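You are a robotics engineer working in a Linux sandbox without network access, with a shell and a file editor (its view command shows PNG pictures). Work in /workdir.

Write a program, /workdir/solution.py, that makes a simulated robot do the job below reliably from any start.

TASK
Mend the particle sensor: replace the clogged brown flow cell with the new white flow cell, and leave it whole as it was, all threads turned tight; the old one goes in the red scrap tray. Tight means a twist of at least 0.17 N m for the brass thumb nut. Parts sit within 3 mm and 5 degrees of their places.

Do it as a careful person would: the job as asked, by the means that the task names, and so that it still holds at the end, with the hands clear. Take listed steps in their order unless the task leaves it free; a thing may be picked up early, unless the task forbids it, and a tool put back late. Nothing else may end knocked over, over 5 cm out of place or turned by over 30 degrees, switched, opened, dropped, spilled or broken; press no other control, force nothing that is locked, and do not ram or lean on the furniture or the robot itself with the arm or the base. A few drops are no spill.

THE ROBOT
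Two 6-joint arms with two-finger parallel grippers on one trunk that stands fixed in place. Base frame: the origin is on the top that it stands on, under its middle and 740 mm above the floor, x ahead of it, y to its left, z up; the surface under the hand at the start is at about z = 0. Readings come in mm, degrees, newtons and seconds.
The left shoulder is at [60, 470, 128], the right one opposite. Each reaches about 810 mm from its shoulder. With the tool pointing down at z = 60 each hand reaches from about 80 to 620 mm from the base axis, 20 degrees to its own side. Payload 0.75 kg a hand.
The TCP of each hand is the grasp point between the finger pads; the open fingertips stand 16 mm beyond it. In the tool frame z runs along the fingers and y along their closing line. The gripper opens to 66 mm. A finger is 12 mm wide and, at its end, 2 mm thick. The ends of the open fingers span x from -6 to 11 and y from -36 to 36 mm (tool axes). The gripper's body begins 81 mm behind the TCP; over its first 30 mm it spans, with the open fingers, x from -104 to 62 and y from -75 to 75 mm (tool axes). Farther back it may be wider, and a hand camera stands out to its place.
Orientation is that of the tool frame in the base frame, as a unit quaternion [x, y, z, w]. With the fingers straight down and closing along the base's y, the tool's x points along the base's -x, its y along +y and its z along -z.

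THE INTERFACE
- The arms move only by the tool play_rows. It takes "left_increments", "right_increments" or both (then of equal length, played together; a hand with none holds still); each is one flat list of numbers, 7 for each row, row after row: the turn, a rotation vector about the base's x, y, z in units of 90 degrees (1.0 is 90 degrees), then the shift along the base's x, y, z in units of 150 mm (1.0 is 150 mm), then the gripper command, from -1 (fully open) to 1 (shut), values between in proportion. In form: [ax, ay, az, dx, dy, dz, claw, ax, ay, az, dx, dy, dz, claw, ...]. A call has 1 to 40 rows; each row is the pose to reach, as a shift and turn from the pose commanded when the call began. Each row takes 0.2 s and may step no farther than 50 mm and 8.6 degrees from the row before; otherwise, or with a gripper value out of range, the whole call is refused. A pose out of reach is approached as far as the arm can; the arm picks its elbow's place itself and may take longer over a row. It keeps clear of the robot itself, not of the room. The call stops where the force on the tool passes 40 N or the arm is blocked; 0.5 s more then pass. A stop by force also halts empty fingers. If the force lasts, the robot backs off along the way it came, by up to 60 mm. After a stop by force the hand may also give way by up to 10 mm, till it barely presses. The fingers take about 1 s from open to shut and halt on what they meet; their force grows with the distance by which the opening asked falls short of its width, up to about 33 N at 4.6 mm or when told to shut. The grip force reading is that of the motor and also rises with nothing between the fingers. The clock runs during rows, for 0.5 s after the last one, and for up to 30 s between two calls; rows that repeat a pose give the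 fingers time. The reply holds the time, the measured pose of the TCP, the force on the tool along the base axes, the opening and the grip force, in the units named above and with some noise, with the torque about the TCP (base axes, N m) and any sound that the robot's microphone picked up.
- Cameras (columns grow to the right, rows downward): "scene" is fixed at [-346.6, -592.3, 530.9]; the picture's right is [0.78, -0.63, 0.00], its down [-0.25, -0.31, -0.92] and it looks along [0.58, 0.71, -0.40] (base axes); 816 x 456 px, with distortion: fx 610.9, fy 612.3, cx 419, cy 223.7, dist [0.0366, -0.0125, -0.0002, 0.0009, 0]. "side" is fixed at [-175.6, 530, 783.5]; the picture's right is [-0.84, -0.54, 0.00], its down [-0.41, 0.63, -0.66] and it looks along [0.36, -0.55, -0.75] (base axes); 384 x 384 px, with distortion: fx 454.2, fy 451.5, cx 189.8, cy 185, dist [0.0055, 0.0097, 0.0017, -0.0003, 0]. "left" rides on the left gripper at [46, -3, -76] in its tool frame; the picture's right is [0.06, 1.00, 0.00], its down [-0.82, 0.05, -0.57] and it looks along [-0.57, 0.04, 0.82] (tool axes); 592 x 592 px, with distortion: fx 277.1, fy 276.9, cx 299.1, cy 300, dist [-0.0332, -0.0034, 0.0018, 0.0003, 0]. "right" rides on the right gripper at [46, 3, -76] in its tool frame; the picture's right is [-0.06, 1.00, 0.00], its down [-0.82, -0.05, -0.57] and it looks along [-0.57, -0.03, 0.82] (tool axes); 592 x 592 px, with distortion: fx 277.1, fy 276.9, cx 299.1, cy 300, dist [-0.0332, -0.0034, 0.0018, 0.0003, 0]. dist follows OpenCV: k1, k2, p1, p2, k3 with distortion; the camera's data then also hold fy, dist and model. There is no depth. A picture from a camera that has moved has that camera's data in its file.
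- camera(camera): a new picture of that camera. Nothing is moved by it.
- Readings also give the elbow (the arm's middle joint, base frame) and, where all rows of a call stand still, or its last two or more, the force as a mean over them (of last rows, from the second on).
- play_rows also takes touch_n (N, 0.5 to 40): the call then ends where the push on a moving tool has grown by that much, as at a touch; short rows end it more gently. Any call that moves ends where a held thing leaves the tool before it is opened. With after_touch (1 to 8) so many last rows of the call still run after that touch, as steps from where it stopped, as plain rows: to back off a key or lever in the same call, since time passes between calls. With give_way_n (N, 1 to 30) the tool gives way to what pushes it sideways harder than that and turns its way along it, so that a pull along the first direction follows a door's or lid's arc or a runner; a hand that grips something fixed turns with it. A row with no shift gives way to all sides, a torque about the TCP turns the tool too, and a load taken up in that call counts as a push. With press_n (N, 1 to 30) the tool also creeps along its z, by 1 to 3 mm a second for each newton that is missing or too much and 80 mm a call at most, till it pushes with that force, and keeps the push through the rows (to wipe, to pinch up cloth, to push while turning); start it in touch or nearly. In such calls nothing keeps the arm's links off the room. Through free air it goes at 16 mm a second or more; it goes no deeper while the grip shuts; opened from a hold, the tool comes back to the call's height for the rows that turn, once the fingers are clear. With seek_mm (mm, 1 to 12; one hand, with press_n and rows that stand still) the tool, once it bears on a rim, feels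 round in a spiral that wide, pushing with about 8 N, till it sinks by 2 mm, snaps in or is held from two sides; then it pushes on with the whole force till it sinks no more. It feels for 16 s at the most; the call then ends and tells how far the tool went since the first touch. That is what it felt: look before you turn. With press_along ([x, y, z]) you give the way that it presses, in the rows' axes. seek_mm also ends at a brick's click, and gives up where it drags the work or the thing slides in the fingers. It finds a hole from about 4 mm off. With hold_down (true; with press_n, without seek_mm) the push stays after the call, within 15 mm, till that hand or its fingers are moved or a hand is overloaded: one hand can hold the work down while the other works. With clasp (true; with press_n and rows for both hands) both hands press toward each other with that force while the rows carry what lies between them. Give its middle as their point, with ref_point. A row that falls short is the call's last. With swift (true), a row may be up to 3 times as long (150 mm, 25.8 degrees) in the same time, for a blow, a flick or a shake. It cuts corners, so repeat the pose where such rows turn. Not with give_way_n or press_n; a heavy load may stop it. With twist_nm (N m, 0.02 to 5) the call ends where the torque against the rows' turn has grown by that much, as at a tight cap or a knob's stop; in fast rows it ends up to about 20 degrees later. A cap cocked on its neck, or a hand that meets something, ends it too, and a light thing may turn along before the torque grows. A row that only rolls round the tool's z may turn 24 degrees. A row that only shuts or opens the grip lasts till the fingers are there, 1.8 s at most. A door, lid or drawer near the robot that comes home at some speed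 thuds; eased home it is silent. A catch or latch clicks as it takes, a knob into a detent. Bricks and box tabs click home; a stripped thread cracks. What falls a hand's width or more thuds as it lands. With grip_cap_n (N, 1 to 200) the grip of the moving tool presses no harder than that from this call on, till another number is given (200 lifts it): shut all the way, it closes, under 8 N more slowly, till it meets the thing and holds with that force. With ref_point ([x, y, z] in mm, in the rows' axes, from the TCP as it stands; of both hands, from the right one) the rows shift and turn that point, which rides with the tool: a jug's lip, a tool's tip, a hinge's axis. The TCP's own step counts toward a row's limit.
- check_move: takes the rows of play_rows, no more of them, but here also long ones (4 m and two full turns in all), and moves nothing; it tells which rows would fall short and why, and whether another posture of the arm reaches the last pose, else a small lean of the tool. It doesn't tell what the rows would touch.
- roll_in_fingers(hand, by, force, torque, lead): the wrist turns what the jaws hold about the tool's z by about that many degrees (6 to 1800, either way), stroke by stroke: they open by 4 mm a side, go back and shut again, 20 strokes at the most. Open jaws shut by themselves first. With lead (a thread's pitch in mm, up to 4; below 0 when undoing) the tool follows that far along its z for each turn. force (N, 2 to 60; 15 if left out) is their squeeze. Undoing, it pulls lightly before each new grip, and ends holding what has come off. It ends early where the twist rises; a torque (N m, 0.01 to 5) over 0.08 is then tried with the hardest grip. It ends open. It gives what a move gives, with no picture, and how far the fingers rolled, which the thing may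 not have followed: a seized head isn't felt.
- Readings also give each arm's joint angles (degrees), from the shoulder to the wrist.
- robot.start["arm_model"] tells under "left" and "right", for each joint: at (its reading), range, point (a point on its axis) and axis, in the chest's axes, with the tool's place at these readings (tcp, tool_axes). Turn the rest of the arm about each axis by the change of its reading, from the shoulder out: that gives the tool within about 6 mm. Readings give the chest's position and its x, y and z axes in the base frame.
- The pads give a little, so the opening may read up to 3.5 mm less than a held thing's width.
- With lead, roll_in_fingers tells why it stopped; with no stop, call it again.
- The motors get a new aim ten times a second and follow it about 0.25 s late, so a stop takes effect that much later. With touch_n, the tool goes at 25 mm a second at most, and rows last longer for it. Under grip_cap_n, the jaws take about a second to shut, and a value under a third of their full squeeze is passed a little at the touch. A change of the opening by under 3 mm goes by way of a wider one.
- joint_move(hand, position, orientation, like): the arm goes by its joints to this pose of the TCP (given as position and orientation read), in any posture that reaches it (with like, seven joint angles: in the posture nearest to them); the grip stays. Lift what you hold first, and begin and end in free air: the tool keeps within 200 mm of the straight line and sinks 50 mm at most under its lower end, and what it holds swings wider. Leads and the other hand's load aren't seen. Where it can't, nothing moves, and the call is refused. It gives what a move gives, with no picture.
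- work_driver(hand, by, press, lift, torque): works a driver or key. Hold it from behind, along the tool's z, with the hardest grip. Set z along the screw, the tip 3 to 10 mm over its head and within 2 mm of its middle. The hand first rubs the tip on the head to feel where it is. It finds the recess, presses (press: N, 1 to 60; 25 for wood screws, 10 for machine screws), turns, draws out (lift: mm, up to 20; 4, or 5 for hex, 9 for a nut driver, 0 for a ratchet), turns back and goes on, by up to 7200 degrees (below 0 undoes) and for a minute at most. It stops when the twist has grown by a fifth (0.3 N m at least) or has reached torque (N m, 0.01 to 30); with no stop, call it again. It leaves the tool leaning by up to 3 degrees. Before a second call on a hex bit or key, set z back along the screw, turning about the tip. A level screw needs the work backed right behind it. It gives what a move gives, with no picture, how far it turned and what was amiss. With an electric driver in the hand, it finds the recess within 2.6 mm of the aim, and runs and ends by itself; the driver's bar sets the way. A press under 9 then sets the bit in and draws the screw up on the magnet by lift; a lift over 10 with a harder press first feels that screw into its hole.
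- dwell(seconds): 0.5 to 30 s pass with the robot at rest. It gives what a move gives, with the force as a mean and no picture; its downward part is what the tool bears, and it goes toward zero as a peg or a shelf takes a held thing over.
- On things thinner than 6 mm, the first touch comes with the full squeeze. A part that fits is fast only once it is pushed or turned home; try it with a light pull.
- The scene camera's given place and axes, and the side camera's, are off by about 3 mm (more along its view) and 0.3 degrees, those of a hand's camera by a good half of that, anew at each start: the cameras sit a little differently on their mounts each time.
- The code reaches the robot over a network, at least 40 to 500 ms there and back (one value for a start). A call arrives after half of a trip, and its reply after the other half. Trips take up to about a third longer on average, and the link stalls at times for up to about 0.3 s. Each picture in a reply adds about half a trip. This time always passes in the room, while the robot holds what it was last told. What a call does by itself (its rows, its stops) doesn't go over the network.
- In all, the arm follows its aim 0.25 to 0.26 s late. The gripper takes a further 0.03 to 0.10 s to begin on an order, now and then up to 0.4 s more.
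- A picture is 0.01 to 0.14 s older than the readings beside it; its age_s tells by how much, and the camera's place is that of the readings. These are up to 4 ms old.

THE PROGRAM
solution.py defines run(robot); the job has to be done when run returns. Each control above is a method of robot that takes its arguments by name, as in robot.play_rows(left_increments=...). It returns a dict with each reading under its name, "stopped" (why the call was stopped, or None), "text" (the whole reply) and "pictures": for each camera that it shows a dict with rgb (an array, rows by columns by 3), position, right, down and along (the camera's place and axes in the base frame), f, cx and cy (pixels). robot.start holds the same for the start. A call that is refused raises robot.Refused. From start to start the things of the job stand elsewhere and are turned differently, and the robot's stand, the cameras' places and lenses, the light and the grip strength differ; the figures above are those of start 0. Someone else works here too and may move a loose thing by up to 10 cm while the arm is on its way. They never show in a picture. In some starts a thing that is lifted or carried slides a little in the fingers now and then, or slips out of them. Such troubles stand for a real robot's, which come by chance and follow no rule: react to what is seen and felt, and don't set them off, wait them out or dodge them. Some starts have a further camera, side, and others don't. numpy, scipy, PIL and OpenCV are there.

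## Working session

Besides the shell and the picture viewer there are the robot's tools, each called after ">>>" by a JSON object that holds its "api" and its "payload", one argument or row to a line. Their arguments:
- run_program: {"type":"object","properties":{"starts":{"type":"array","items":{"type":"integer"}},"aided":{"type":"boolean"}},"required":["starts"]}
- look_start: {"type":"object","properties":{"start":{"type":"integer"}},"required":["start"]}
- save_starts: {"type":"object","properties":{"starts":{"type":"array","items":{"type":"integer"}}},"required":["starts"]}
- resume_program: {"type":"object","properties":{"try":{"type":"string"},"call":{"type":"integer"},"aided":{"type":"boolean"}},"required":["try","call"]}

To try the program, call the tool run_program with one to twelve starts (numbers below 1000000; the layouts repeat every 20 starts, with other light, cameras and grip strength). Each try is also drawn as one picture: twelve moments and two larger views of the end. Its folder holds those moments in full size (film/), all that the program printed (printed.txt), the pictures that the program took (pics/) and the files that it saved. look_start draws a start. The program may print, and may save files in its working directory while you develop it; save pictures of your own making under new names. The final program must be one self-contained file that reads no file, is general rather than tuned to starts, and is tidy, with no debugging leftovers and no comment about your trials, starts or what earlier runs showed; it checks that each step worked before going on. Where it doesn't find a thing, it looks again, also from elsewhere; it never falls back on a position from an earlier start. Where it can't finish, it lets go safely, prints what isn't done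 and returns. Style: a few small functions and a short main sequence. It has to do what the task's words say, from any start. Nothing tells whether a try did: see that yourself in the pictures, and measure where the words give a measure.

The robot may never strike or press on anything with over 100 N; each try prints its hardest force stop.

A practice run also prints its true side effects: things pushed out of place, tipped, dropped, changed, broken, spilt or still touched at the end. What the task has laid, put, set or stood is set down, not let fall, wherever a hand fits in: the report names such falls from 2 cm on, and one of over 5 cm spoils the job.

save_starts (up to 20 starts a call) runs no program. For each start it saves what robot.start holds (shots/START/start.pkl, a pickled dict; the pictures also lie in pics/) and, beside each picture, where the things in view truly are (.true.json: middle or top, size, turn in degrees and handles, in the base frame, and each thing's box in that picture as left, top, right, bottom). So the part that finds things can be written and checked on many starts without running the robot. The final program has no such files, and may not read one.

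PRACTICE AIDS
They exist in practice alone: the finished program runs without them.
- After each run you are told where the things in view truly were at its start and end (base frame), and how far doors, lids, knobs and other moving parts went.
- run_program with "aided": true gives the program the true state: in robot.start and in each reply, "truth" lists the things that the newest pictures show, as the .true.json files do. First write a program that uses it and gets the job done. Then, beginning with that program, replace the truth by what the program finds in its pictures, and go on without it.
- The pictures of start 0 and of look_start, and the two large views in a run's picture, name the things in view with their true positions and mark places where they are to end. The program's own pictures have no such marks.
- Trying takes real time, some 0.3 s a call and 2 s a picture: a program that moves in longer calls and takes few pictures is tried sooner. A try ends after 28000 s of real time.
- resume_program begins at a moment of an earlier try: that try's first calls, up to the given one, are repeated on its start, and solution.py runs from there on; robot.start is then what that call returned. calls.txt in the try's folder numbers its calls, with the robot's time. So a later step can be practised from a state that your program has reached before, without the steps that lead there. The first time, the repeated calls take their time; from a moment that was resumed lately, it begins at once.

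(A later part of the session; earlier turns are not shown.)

>>> {"api": "run_program", "payload": {
  "starts": [2,3,4,5,6,7,8,9,10,11,12,13],
  "aided": true
}}

```text
start 2: the program crashed; ended at 397 s after 165 calls; force stops 0; side effects: none; picture: runs/025_start2/film.png
truly, at the start (base frame, mm): white flow cell middle [237.0, -207.0, 31.0], turned 85.0 degrees; blue sensor hood middle [245.0, -50.0, 59.0], turned -90.0 degrees; brass thumb nut middle [245.0, 24.0, 95.0], turned -90.0 degrees; brass thumb nut middle [245.0, -124.0, 95.0], turned -90.0 degrees; scrap top [126.0, 197.0, 4.0], turned -65.0 degrees; sensor leaflet middle [490.0, -4.0, 133.0], turned -92.0 degrees; red scrap tray middle [126.0, 197.0, 14.0], turned -65.0 degrees
truly, at the end (base frame, mm): white flow cell middle [237.0, -207.0, 31.0], turned 85.0 degrees; blue sensor hood middle [245.0, -50.0, 59.0], turned -90.0 degrees; brass thumb nut middle [245.0, 24.0, 96.0], turned -90.0 degrees; brass thumb nut middle [119.0, -122.0, 12.0], turned -47.0 degrees; scrap top [126.0, 197.0, 4.0], turned -65.0 degrees; red scrap tray middle [126.0, 197.0, 14.0], turned -65.0 degrees; sensor leaflet middle [490.0, -4.0, 133.0], turned -92.0 degrees
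the thumb nut slipped from the fingers; trying again
the fingers didn't get the thumb nut; trying again
the right arm didn't get to [-198.  -89.  140.]: None; trying again
Traceback (most recent call last):
  File "solution.py", line 1668, in run
    try: _run(_Robot(robot)) if robot.start.get('clock',0)<1 else _resume(robot)
         ~~~~^^^^^^^^^^^^^^^
  File "solution.py", line 1535, in run
    move(bench, *steps[0][1:])
    ~~~~^^^^^^^^^^^^^^^^^^^^^^
  File "solution.py", line 1585, in g
    try: r=f(*a,**k)
           ~^^^^^^^^
  File "solution.py", line 1511, in move
    return put(bench, taken[0], part, taken[1])
  File "solution.py", line 1585, in g
    try: r=f(*a,**k)
           ~^^^^^^^^
  File "solution.py", line 1390, in set_down
    tip_over(bench, arm, part)
    ~~~~~~~~^^^^^^^^^^^^^^^^^^
  File "solution.py", line 1585, in g
    try: r=f(*a,**k)
           ~^^^^^^^^
  File "solution.py", line 1378, in tip_over
    arm.go(T, step)
    ~~~~~~^^^^^^^^^
  File "solution.py", line 1591, in g
    if after: _log(name+':',*after(r,*a,**k))
                             ~~~~~^^^^^^^^^^
TypeError: <lambda>() takes 3 positional arguments but 4 were given

start 3: the program crashed; ended at 988 s after 348 calls; force stops 0; side effects: none; picture: runs/025_start3/film.png
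truly, at the start (base frame, mm): white flow cell middle [99.0, -118.0, 31.0], turned 162.0 degrees; blue sensor hood middle [295.0, -100.0, 59.0], turned -90.0 degrees; brass thumb nut middle [295.0, -26.0, 95.0], turned -90.0 degrees; brass thumb nut middle [295.0, -174.0, 95.0], turned -90.0 degrees; scrap top [312.0, 148.0, 4.0], turned -78.0 degrees; sensor leaflet middle [528.0, -118.0, 133.0], turned -94.0 degrees; sealed swab carton middle [655.0, 350.0, 28.0], turned -85.0 degrees; red scrap tray middle [312.0, 148.0, 14.0], turned -78.0 degrees
truly, at the end (base frame, mm): white flow cell middle [99.0, -118.0, 31.0], turned 162.0 degrees; blue sensor hood middle [295.0, -100.0, 59.0], turned -90.0 degrees; brass thumb nut middle [171.0, -12.0, 12.0], turned -179.0 degrees; brass thumb nut middle [169.0, -226.0, 8.0], turned -121.0 degrees; scrap top [312.0, 148.0, 4.0], turned -78.0 degrees; red scrap tray middle [312.0, 148.0, 14.0], turned -78.0 degrees; sensor leaflet middle [528.0, -118.0, 133.0], turned -94.0 degrees
the thumb nut slipped from the fingers; trying again
the fingers didn't get the thumb nut; trying again
the thumb nut doesn't stand where it was put; trying again
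Traceback (most recent call last):
  File "solution.py", line 1668, in run
    try: _run(_Robot(robot)) if robot.start.get('clock',0)<1 else _resume(robot)
         ~~~~^^^^^^^^^^^^^^^
  File "solution.py", line 1535, in run
    move(bench, *steps[0][1:])
    ~~~~^^^^^^^^^^^^^^^^^^^^^^
  File "solution.py", line 1585, in g
    try: r=f(*a,**k)
           ~^^^^^^^^
  File "solution.py", line 1511, in move
    return put(bench, taken[0], part, taken[1])
  File "solution.py", line 1585, in g
    try: r=f(*a,**k)
           ~^^^^^^^^
  File "solution.py", line 1390, in set_down
    tip_over(bench, arm, part)
    ~~~~~~~~^^^^^^^^^^^^^^^^^^
  File "solution.py", line 1585, in g
    try: r=f(*a,**k)
           ~^^^^^^^^
  File "solution.py", line 1378, in tip_over
    arm.go(T, step)
    ~~~~~~^^^^^^^^^
  File "solution.py", line 1591, in g
    if after: _log(name+':',*after(r,*a,**k))
                             ~~~~~^^^^^^^^^^
TypeError: <lambda>() takes 3 positional arguments but 4 were given

start 4: the program ran to its end; ended at 649 s after 302 calls; force stops 0; side effects: ps hood is still touched; picture: runs/025_start4/film.png
truly, at the start (base frame, mm): white flow cell middle [38.0, -251.0, 31.0], turned 166.0 degrees; blue sensor hood middle [145.0, -50.0, 59.0], turned -90.0 degrees; brass thumb nut middle [145.0, 24.0, 95.0], turned -90.0 degrees; brass thumb nut middle [145.0, -124.0, 95.0], turned -90.0 degrees; scrap top [112.0, 286.0, 4.0], turned -70.0 degrees; sensor leaflet middle [394.0, -177.0, 133.0], turned -80.0 degrees; red scrap tray middle [112.0, 286.0, 14.0], turned -70.0 degrees; sealed swab carton middle [505.0, 400.0, 28.0], turned -85.0 degrees
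truly, at the end (base frame, mm): white flow cell middle [38.0, -251.0, 31.0], turned 166.0 degrees; red keeper bar middle [145.0, -50.0, 74.0], turned -90.0 degrees; blue sensor hood middle [81.0, 31.0, 35.0], turned -90.0 degrees; brass thumb nut middle [87.0, 135.0, 8.0], turned 105.0 degrees; brass thumb nut middle [157.0, -244.0, 8.0], turned -144.0 degrees; clogged brown flow cell middle [145.0, -50.0, 49.0], turned -90.0 degrees; scrap top [112.0, 286.0, 4.0], turned -70.0 degrees; red scrap tray middle [112.0, 286.0, 14.0], turned -70.0 degrees; sensor leaflet middle [394.0, -177.0, 133.0], turned -80.0 degrees; sealed swab carton middle [505.0, 400.0, 28.0], turned -85.0 degrees
the hood slipped from the fingers; trying again
the fingers didn't get the hood; trying again
the fingers didn't get the hood; trying again
the fingers didn't get the hood; trying again
the fingers didn't get the hood; trying again
the fingers didn't get the hood; trying again
the fingers didn't get the hood; trying again
the fingers didn't get the hood; trying again
the fingers didn't get the hood; trying again
the fingers didn't get the hood; trying again
Stopped: the hood couldn't be moved. Not done: take off the hood, take off the keeper bar, scrap the brown flow cell, put in the white flow cell, put in the keeper bar, put in the hood, tighten the thumb nut, tighten the thumb nut

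start 5: the program ran to its end; ended at 1431 s after 681 calls; force stops 0; side effects: none; picture: runs/025_start5/film.png
truly, at the start (base frame, mm): white flow cell middle [224.0, -309.0, 31.0], turned 141.0 degrees; blue sensor hood middle [245.0, -100.0, 59.0], turned -90.0 degrees; brass thumb nut middle [245.0, -26.0, 95.0], turned -90.0 degrees; brass thumb nut middle [245.0, -174.0, 95.0], turned -90.0 degrees; scrap top [131.0, 192.0, 4.0], turned -52.0 degrees; red scrap tray middle [131.0, 192.0, 14.0], turned -52.0 degrees; sensor leaflet middle [558.0, -178.0, 133.0], turned -87.0 degrees
truly, at the end (base frame, mm): white flow cell middle [245.0, -100.0, 49.0], turned 90.0 degrees; red keeper bar middle [245.0, -100.0, 73.0], turned -90.0 degrees; blue sensor hood middle [246.0, -100.0, 59.0], turned -90.0 degrees; brass thumb nut middle [245.0, -26.0, 95.0], turned -148.0 degrees; brass thumb nut middle [245.0, -174.0, 95.0], turned 27.0 degrees; clogged brown flow cell middle [131.0, 177.0, 35.0], turned -56.0 degrees; scrap top [131.0, 192.0, 4.0], turned -52.0 degrees; red scrap tray middle [131.0, 192.0, 14.0], turned -52.0 degrees; sensor leaflet middle [558.0, -178.0, 133.0], turned -87.0 degrees
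the keeper bar slipped from the fingers; trying again
the white flow cell slipped from the fingers; trying again
the keeper bar slipped from the fingers; trying again
The sensor is mended.

start 6: the program crashed; ended at 1234 s after 491 calls; force stops 0; side effects: none; picture: runs/025_start6/film.png
truly, at the start (base frame, mm): white flow cell middle [82.0, -194.0, 31.0], turned -38.0 degrees; blue sensor hood middle [145.0, 0.0, 59.0], turned -90.0 degrees; brass thumb nut middle [145.0, 74.0, 95.0], turned -90.0 degrees; brass thumb nut middle [145.0, -74.0, 95.0], turned -90.0 degrees; scrap top [46.0, 259.0, 4.0], turned -116.0 degrees; sensor leaflet middle [354.0, -87.0, 133.0], turned -97.0 degrees; red scrap tray middle [46.0, 259.0, 14.0], turned -116.0 degrees; sealed swab carton middle [505.0, 450.0, 28.0], turned -85.0 degrees
truly, at the end (base frame, mm): white flow cell middle [49.0, -4.0, 10.0], turned -133.0 degrees; red keeper bar middle [1.0, -270.0, 5.0], turned -45.0 degrees; blue sensor hood middle [246.0, 389.0, 29.0], turned -90.0 degrees; brass thumb nut middle [199.0, 191.0, 8.0], turned -81.0 degrees; brass thumb nut middle [178.0, -259.0, 8.0], turned -101.0 degrees; clogged brown flow cell middle [47.0, 261.0, 35.0], turned -95.0 degrees; scrap top [46.0, 259.0, 4.0], turned -116.0 degrees; red scrap tray middle [46.0, 259.0, 14.0], turned -116.0 degrees; sensor leaflet middle [354.0, -87.0, 133.0], turned -97.0 degrees; sealed swab carton middle [505.0, 450.0, 28.0], turned -85.0 degrees
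the brown flow cell slipped from the fingers; trying again
the white flow cell slipped from the fingers; trying again
the white flow cell isn't to be seen; trying again
the white flow cell isn't to be seen; trying again
Traceback (most recent call last):
  File "solution.py", line 1668, in run
    try: _run(_Robot(robot)) if robot.start.get('clock',0)<1 else _resume(robot)
         ~~~~^^^^^^^^^^^^^^^
  File "solution.py", line 1535, in run
    move(bench, *steps[0][1:])
    ~~~~^^^^^^^^^^^^^^^^^^^^^^
  File "solution.py", line 1585, in g
    try: r=f(*a,**k)
           ~^^^^^^^^
  File "solution.py", line 1506, in move
    for lost in free_hands(bench) if troubled else ():
                ~~~~~~~~~~^^^^^^^
  File "solution.py", line 1585, in g
    try: r=f(*a,**k)
           ~^^^^^^^^
  File "solution.py", line 1495, in free_hands
    arm.settle()
    ~~~~~~~~~~^^
  File "solution.py", line 611, in settle
    self.take(self.robot.joint_move(hand=self.hand, position=self.aim[:3, 3].tolist(),
              ~~~~~~~~~~~~~~~~~~~~~^^^^^^^^^^^^^^^^^^^^^^^^^^^^^^^^^^^^^^^^^^^^^^^^^^^
  File "solution.py", line 1559, in g
    if _D.clock>1900 or _D.troubles>5: raise SystemError('dev clock cap')
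                                       ^^^^^^^^^^^^^^^^^^^^^^^^^^^^^^^^^^
SystemError: dev clock cap

start 7: the program ran to its end; ended at 1671 s after 698 calls; force stops 0; side effects: none; picture: runs/025_start7/film.png
truly, at the start (base frame, mm): white flow cell middle [174.0, -282.0, 31.0], turned 31.0 degrees; blue sensor hood middle [245.0, 50.0, 59.0], turned -90.0 degrees; brass thumb nut middle [245.0, 124.0, 95.0], turned -90.0 degrees; brass thumb nut middle [245.0, -24.0, 95.0], turned -90.0 degrees; scrap top [253.0, 314.0, 4.0], turned -113.0 degrees; sensor leaflet middle [507.0, 63.0, 133.0], turned -80.0 degrees; red scrap tray middle [253.0, 314.0, 14.0], turned -113.0 degrees
truly, at the end (base frame, mm): white flow cell middle [245.0, 50.0, 49.0], turned -90.0 degrees; blue sensor hood middle [246.0, 49.0, 59.0], turned -90.0 degrees; brass thumb nut middle [245.0, 124.0, 95.0], turned -12.0 degrees; brass thumb nut middle [245.0, -24.0, 95.0], turned -61.0 degrees; clogged brown flow cell middle [250.0, 323.0, 35.0], turned -20.0 degrees; scrap top [253.0, 314.0, 4.0], turned -113.0 degrees; red scrap tray middle [253.0, 314.0, 14.0], turned -113.0 degrees
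the thumb nut slipped from the fingers; trying again
no hand gets at the thumb nut; trying again
the white flow cell slipped from the fingers; trying again
the thumb nut slipped from the fingers; trying again
The sensor is mended.

start 8: the program ran to its end; ended at 1365 s after 376 calls; force stops 0; side effects: none; picture: runs/025_start8/film.png
truly, at the start (base frame, mm): white flow cell middle [323.0, -52.0, 31.0], turned -30.0 degrees; blue sensor hood middle [195.0, 0.0, 59.0], turned -90.0 degrees; brass thumb nut middle [195.0, 74.0, 95.0], turned -90.0 degrees; brass thumb nut middle [195.0, -74.0, 95.0], turned -90.0 degrees; scrap top [106.0, 201.0, 4.0], turned -70.0 degrees; sensor leaflet middle [479.0, 62.0, 133.0], turned -92.0 degrees; red scrap tray middle [106.0, 201.0, 14.0], turned -70.0 degrees; sealed swab carton middle [555.0, 450.0, 28.0], turned -85.0 degrees
truly, at the end (base frame, mm): white flow cell middle [323.0, -52.0, 31.0], turned -30.0 degrees; blue sensor hood middle [195.0, 0.0, 59.0], turned -90.0 degrees; brass thumb nut middle [87.0, 337.0, 13.0], turned -28.0 degrees; brass thumb nut middle [195.0, -192.0, 8.0], turned -148.0 degrees; scrap top [106.0, 201.0, 4.0], turned -70.0 degrees; red scrap tray middle [106.0, 201.0, 14.0], turned -70.0 degrees; sensor leaflet middle [479.0, 62.0, 133.0], turned -92.0 degrees; sealed swab carton middle [555.0, 450.0, 28.0], turned -85.0 degrees
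the thumb nut slipped from the fingers; trying again
no hand gets at the thumb nut; trying again
no hand gets at the thumb nut; trying again
no hand gets at the thumb nut; trying again
no hand gets at the thumb nut; trying again
no hand gets at the thumb nut; trying again
no hand gets at the thumb nut; trying again
no hand gets at the thumb nut; trying again
no hand gets at the thumb nut; trying again
no hand gets at the thumb nut; trying again
Stopped: the thumb nut couldn't be moved. Not done: take off the thumb nut, take off the hood, take off the keeper bar, scrap the brown flow cell, put in the white flow cell, put in the keeper bar, put in the hood, tighten the thumb nut, tighten the thumb nut

start 9: the program crashed; ended at 559 s after 259 calls; force stops 0; side effects: none; picture: runs/025_start9/film.png
truly, at the start (base frame, mm): white flow cell middle [160.0, -88.0, 31.0], turned 14.0 degrees; blue sensor hood middle [145.0, 50.0, 59.0], turned -90.0 degrees; brass thumb nut middle [145.0, 124.0, 95.0], turned -90.0 degrees; brass thumb nut middle [145.0, -24.0, 95.0], turned -90.0 degrees; scrap top [283.0, 350.0, 4.0], turned -128.0 degrees; red scrap tray middle [283.0, 350.0, 14.0], turned -128.0 degrees; sealed swab carton middle [505.0, 500.0, 28.0], turned -85.0 degrees
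truly, at the end (base frame, mm): white flow cell middle [160.0, -88.0, 31.0], turned 14.0 degrees; red keeper bar middle [183.0, 237.0, 14.0], turned -135.0 degrees; blue sensor hood middle [0.0, 193.0, 29.0], turned -90.0 degrees; brass thumb nut middle [90.0, 237.0, 8.0], turned -124.0 degrees; brass thumb nut middle [87.0, -188.0, 8.0], turned -94.0 degrees; clogged brown flow cell middle [145.0, 50.0, 49.0], turned -90.0 degrees; scrap top [283.0, 350.0, 4.0], turned -128.0 degrees; red scrap tray middle [283.0, 350.0, 14.0], turned -128.0 degrees; sensor leaflet middle [338.0, -59.0, 133.0], turned -92.0 degrees; sealed swab carton middle [505.0, 500.0, 28.0], turned -85.0 degrees
the keeper bar slipped from the fingers; trying again
Traceback (most recent call last):
  File "solution.py", line 1668, in run
    try: _run(_Robot(robot)) if robot.start.get('clock',0)<1 else _resume(robot)
         ~~~~^^^^^^^^^^^^^^^
  File "solution.py", line 1535, in run
    move(bench, *steps[0][1:])
    ~~~~^^^^^^^^^^^^^^^^^^^^^^
  File "solution.py", line 1585, in g
    try: r=f(*a,**k)
           ~^^^^^^^^
  File "solution.py", line 1511, in move
    return put(bench, taken[0], part, taken[1])
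  File "solution.py", line 1585, in g
    try: r=f(*a,**k)
           ~^^^^^^^^
  File "solution.py", line 1390, in set_down
    tip_over(bench, arm, part)
    ~~~~~~~~^^^^^^^^^^^^^^^^^^
  File "solution.py", line 1585, in g
    try: r=f(*a,**k)
           ~^^^^^^^^
  File "solution.py", line 1378, in tip_over
    arm.go(T, step)
    ~~~~~~^^^^^^^^^
  File "solution.py", line 1591, in g
    if after: _log(name+':',*after(r,*a,**k))
                             ~~~~~^^^^^^^^^^
TypeError: <lambda>() takes 3 positional arguments but 4 were given

start 10: the program ran to its end; ended at 1420 s after 634 calls; force stops 0; side effects: none; picture: runs/025_start10/film.png
truly, at the start (base frame, mm): white flow cell middle [158.0, 48.0, 31.0], turned -179.0 degrees; blue sensor hood middle [145.0, -100.0, 59.0], turned -90.0 degrees; brass thumb nut middle [145.0, -26.0, 95.0], turned -90.0 degrees; brass thumb nut middle [145.0, -174.0, 95.0], turned -90.0 degrees; scrap top [163.0, 195.0, 4.0], turned -74.0 degrees; sensor leaflet middle [436.0, -34.0, 133.0], turned -92.0 degrees; red scrap tray middle [163.0, 195.0, 14.0], turned -74.0 degrees; sealed swab carton middle [505.0, 350.0, 28.0], turned -85.0 degrees
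truly, at the end (base frame, mm): white flow cell middle [145.0, -100.0, 49.0], turned -90.0 degrees; red keeper bar middle [145.0, -100.0, 73.0], turned -90.0 degrees; blue sensor hood middle [145.0, -100.0, 59.0], turned -90.0 degrees; brass thumb nut middle [145.0, -26.0, 95.0], turned 161.0 degrees; brass thumb nut middle [145.0, -174.0, 95.0], turned 28.0 degrees; clogged brown flow cell middle [158.0, 187.0, 35.0], turned 45.0 degrees; scrap top [163.0, 195.0, 4.0], turned -74.0 degrees; red scrap tray middle [163.0, 195.0, 14.0], turned -74.0 degrees; sealed swab carton middle [505.0, 350.0, 28.0], turned -85.0 degrees; sensor leaflet middle [436.0, -34.0, 133.0], turned -92.0 degrees
the brown flow cell slipped from the fingers; trying again
the keeper bar slipped from the fingers; trying again
the hood slipped from the fingers; trying again
The sensor is mended.

start 11: the program ran to its end; ended at 1756 s after 714 calls; force stops 0; side effects: none; picture: runs/025_start11/film.png
truly, at the start (base frame, mm): white flow cell middle [150.0, -211.0, 31.0], turned -123.0 degrees; blue sensor hood middle [145.0, -50.0, 59.0], turned -90.0 degrees; brass thumb nut middle [145.0, 24.0, 95.0], turned -90.0 degrees; brass thumb nut middle [145.0, -124.0, 95.0], turned -90.0 degrees; scrap top [139.0, 170.0, 4.0], turned -98.0 degrees; sensor leaflet middle [389.0, -147.0, 133.0], turned -98.0 degrees; red scrap tray middle [139.0, 170.0, 14.0], turned -98.0 degrees
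truly, at the end (base frame, mm): white flow cell middle [145.0, -50.0, 49.0], turned -90.0 degrees; blue sensor hood middle [145.0, -49.0, 59.0], turned -90.0 degrees; brass thumb nut middle [145.0, 24.0, 95.0], turned -3.0 degrees; brass thumb nut middle [145.0, -124.0, 95.0], turned 11.0 degrees; clogged brown flow cell middle [145.0, 176.0, 35.0], turned -95.0 degrees; scrap top [145.0, 171.0, 4.0], turned -96.0 degrees; red scrap tray middle [145.0, 171.0, 14.0], turned -96.0 degrees; sensor leaflet middle [389.0, -147.0, 133.0], turned -98.0 degrees; sealed swab carton middle [505.0, 400.0, 28.0], turned -85.0 degrees
the hood slipped from the fingers; trying again
the white flow cell slipped from the fingers; trying again
the thumb nut slipped from the fingers; trying again
The sensor is mended.

start 12: the program ran to its end; ended at 1328 s after 620 calls; force stops 0; side effects: none; picture: runs/025_start12/film.png
truly, at the start (base frame, mm): white flow cell middle [114.0, -281.0, 31.0], turned -123.0 degrees; blue sensor hood middle [245.0, -50.0, 59.0], turned -90.0 degrees; brass thumb nut middle [245.0, 24.0, 95.0], turned -90.0 degrees; brass thumb nut middle [245.0, -124.0, 95.0], turned -90.0 degrees; scrap top [258.0, 274.0, 4.0], turned -78.0 degrees; sensor leaflet middle [470.0, 14.0, 133.0], turned -94.0 degrees; red scrap tray middle [258.0, 274.0, 14.0], turned -78.0 degrees
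truly, at the end (base frame, mm): white flow cell middle [245.0, -50.0, 49.0], turned -90.0 degrees; blue sensor hood middle [245.0, -50.0, 59.0], turned -90.0 degrees; brass thumb nut middle [245.0, 24.0, 95.0], turned 20.0 degrees; brass thumb nut middle [245.0, -124.0, 95.0], turned 80.0 degrees; clogged brown flow cell middle [256.0, 274.0, 14.0], turned -140.0 degrees; scrap top [258.0, 274.0, 4.0], turned -78.0 degrees; red scrap tray middle [258.0, 274.0, 14.0], turned -78.0 degrees
the brown flow cell slipped from the fingers; trying again
the white flow cell slipped from the fingers; trying again
the thumb nut slipped from the fingers; trying again
The sensor is mended.

start 13: the program crashed; ended at 1390 s after 545 calls; force stops 0; side effects: none; picture: runs/025_start13/film.png
truly, at the start (base frame, mm): white flow cell middle [101.0, -162.0, 31.0], turned 120.0 degrees; blue sensor hood middle [145.0, 50.0, 59.0], turned -90.0 degrees; brass thumb nut middle [145.0, 124.0, 95.0], turned -90.0 degrees; brass thumb nut middle [145.0, -24.0, 95.0], turned -90.0 degrees; scrap top [281.0, 371.0, 4.0], turned -115.0 degrees; sensor leaflet middle [429.0, 35.0, 133.0], turned -87.0 degrees; red scrap tray middle [281.0, 371.0, 14.0], turned -115.0 degrees; sealed swab carton middle [505.0, 500.0, 28.0], turned -85.0 degrees
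truly, at the end (base frame, mm): white flow cell middle [44.0, 29.0, 10.0], turned -152.0 degrees; red keeper bar middle [266.0, 45.0, 5.0], turned -90.0 degrees; blue sensor hood middle [11.0, 197.0, 29.0], turned -90.0 degrees; brass thumb nut middle [145.0, 242.0, 8.0], turned -17.0 degrees; brass thumb nut middle [221.0, -137.0, 8.0], turned -103.0 degrees; clogged brown flow cell middle [273.0, 375.0, 35.0], turned -25.0 degrees; scrap top [281.0, 371.0, 4.0], turned -115.0 degrees; red scrap tray middle [281.0, 371.0, 14.0], turned -115.0 degrees; sealed swab carton middle [505.0, 500.0, 28.0], turned -85.0 degrees; sensor leaflet middle [429.0, 35.0, 133.0], turned -87.0 degrees
the thumb nut slipped from the fingers; trying again
the keeper bar slipped from the fingers; trying again
the white flow cell slipped from the fingers; trying again
the white flow cell isn't to be seen; trying again
the white flow cell isn't to be seen; trying again
Traceback (most recent call last):
  File "solution.py", line 1668, in run
    try: _run(_Robot(robot)) if robot.start.get('clock',0)<1 else _resume(robot)
         ~~~~^^^^^^^^^^^^^^^
  File "solution.py", line 1535, in run
    move(bench, *steps[0][1:])
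    ~~~~^^^^^^^^^^^^^^^^^^^^^^
  File "solution.py", line 1585, in g
    try: r=f(*a,**k)
           ~^^^^^^^^
  File "solution.py", line 1506, in move
    for lost in free_hands(bench) if troubled else ():
                ~~~~~~~~~~^^^^^^^
  File "solution.py", line 1585, in g
    try: r=f(*a,**k)
           ~^^^^^^^^
  File "solution.py", line 1495, in free_hands
    arm.settle()
    ~~~~~~~~~~^^
  File "solution.py", line 611, in settle
    self.take(self.robot.joint_move(hand=self.hand, position=self.aim[:3, 3].tolist(),
              ~~~~~~~~~~~~~~~~~~~~~^^^^^^^^^^^^^^^^^^^^^^^^^^^^^^^^^^^^^^^^^^^^^^^^^^^
  File "solution.py", line 1559, in g
    if _D.clock>1900 or _D.troubles>5: raise SystemError('dev clock cap')
                                       ^^^^^^^^^^^^^^^^^^^^^^^^^^^^^^^^^^
SystemError: dev clock cap
```

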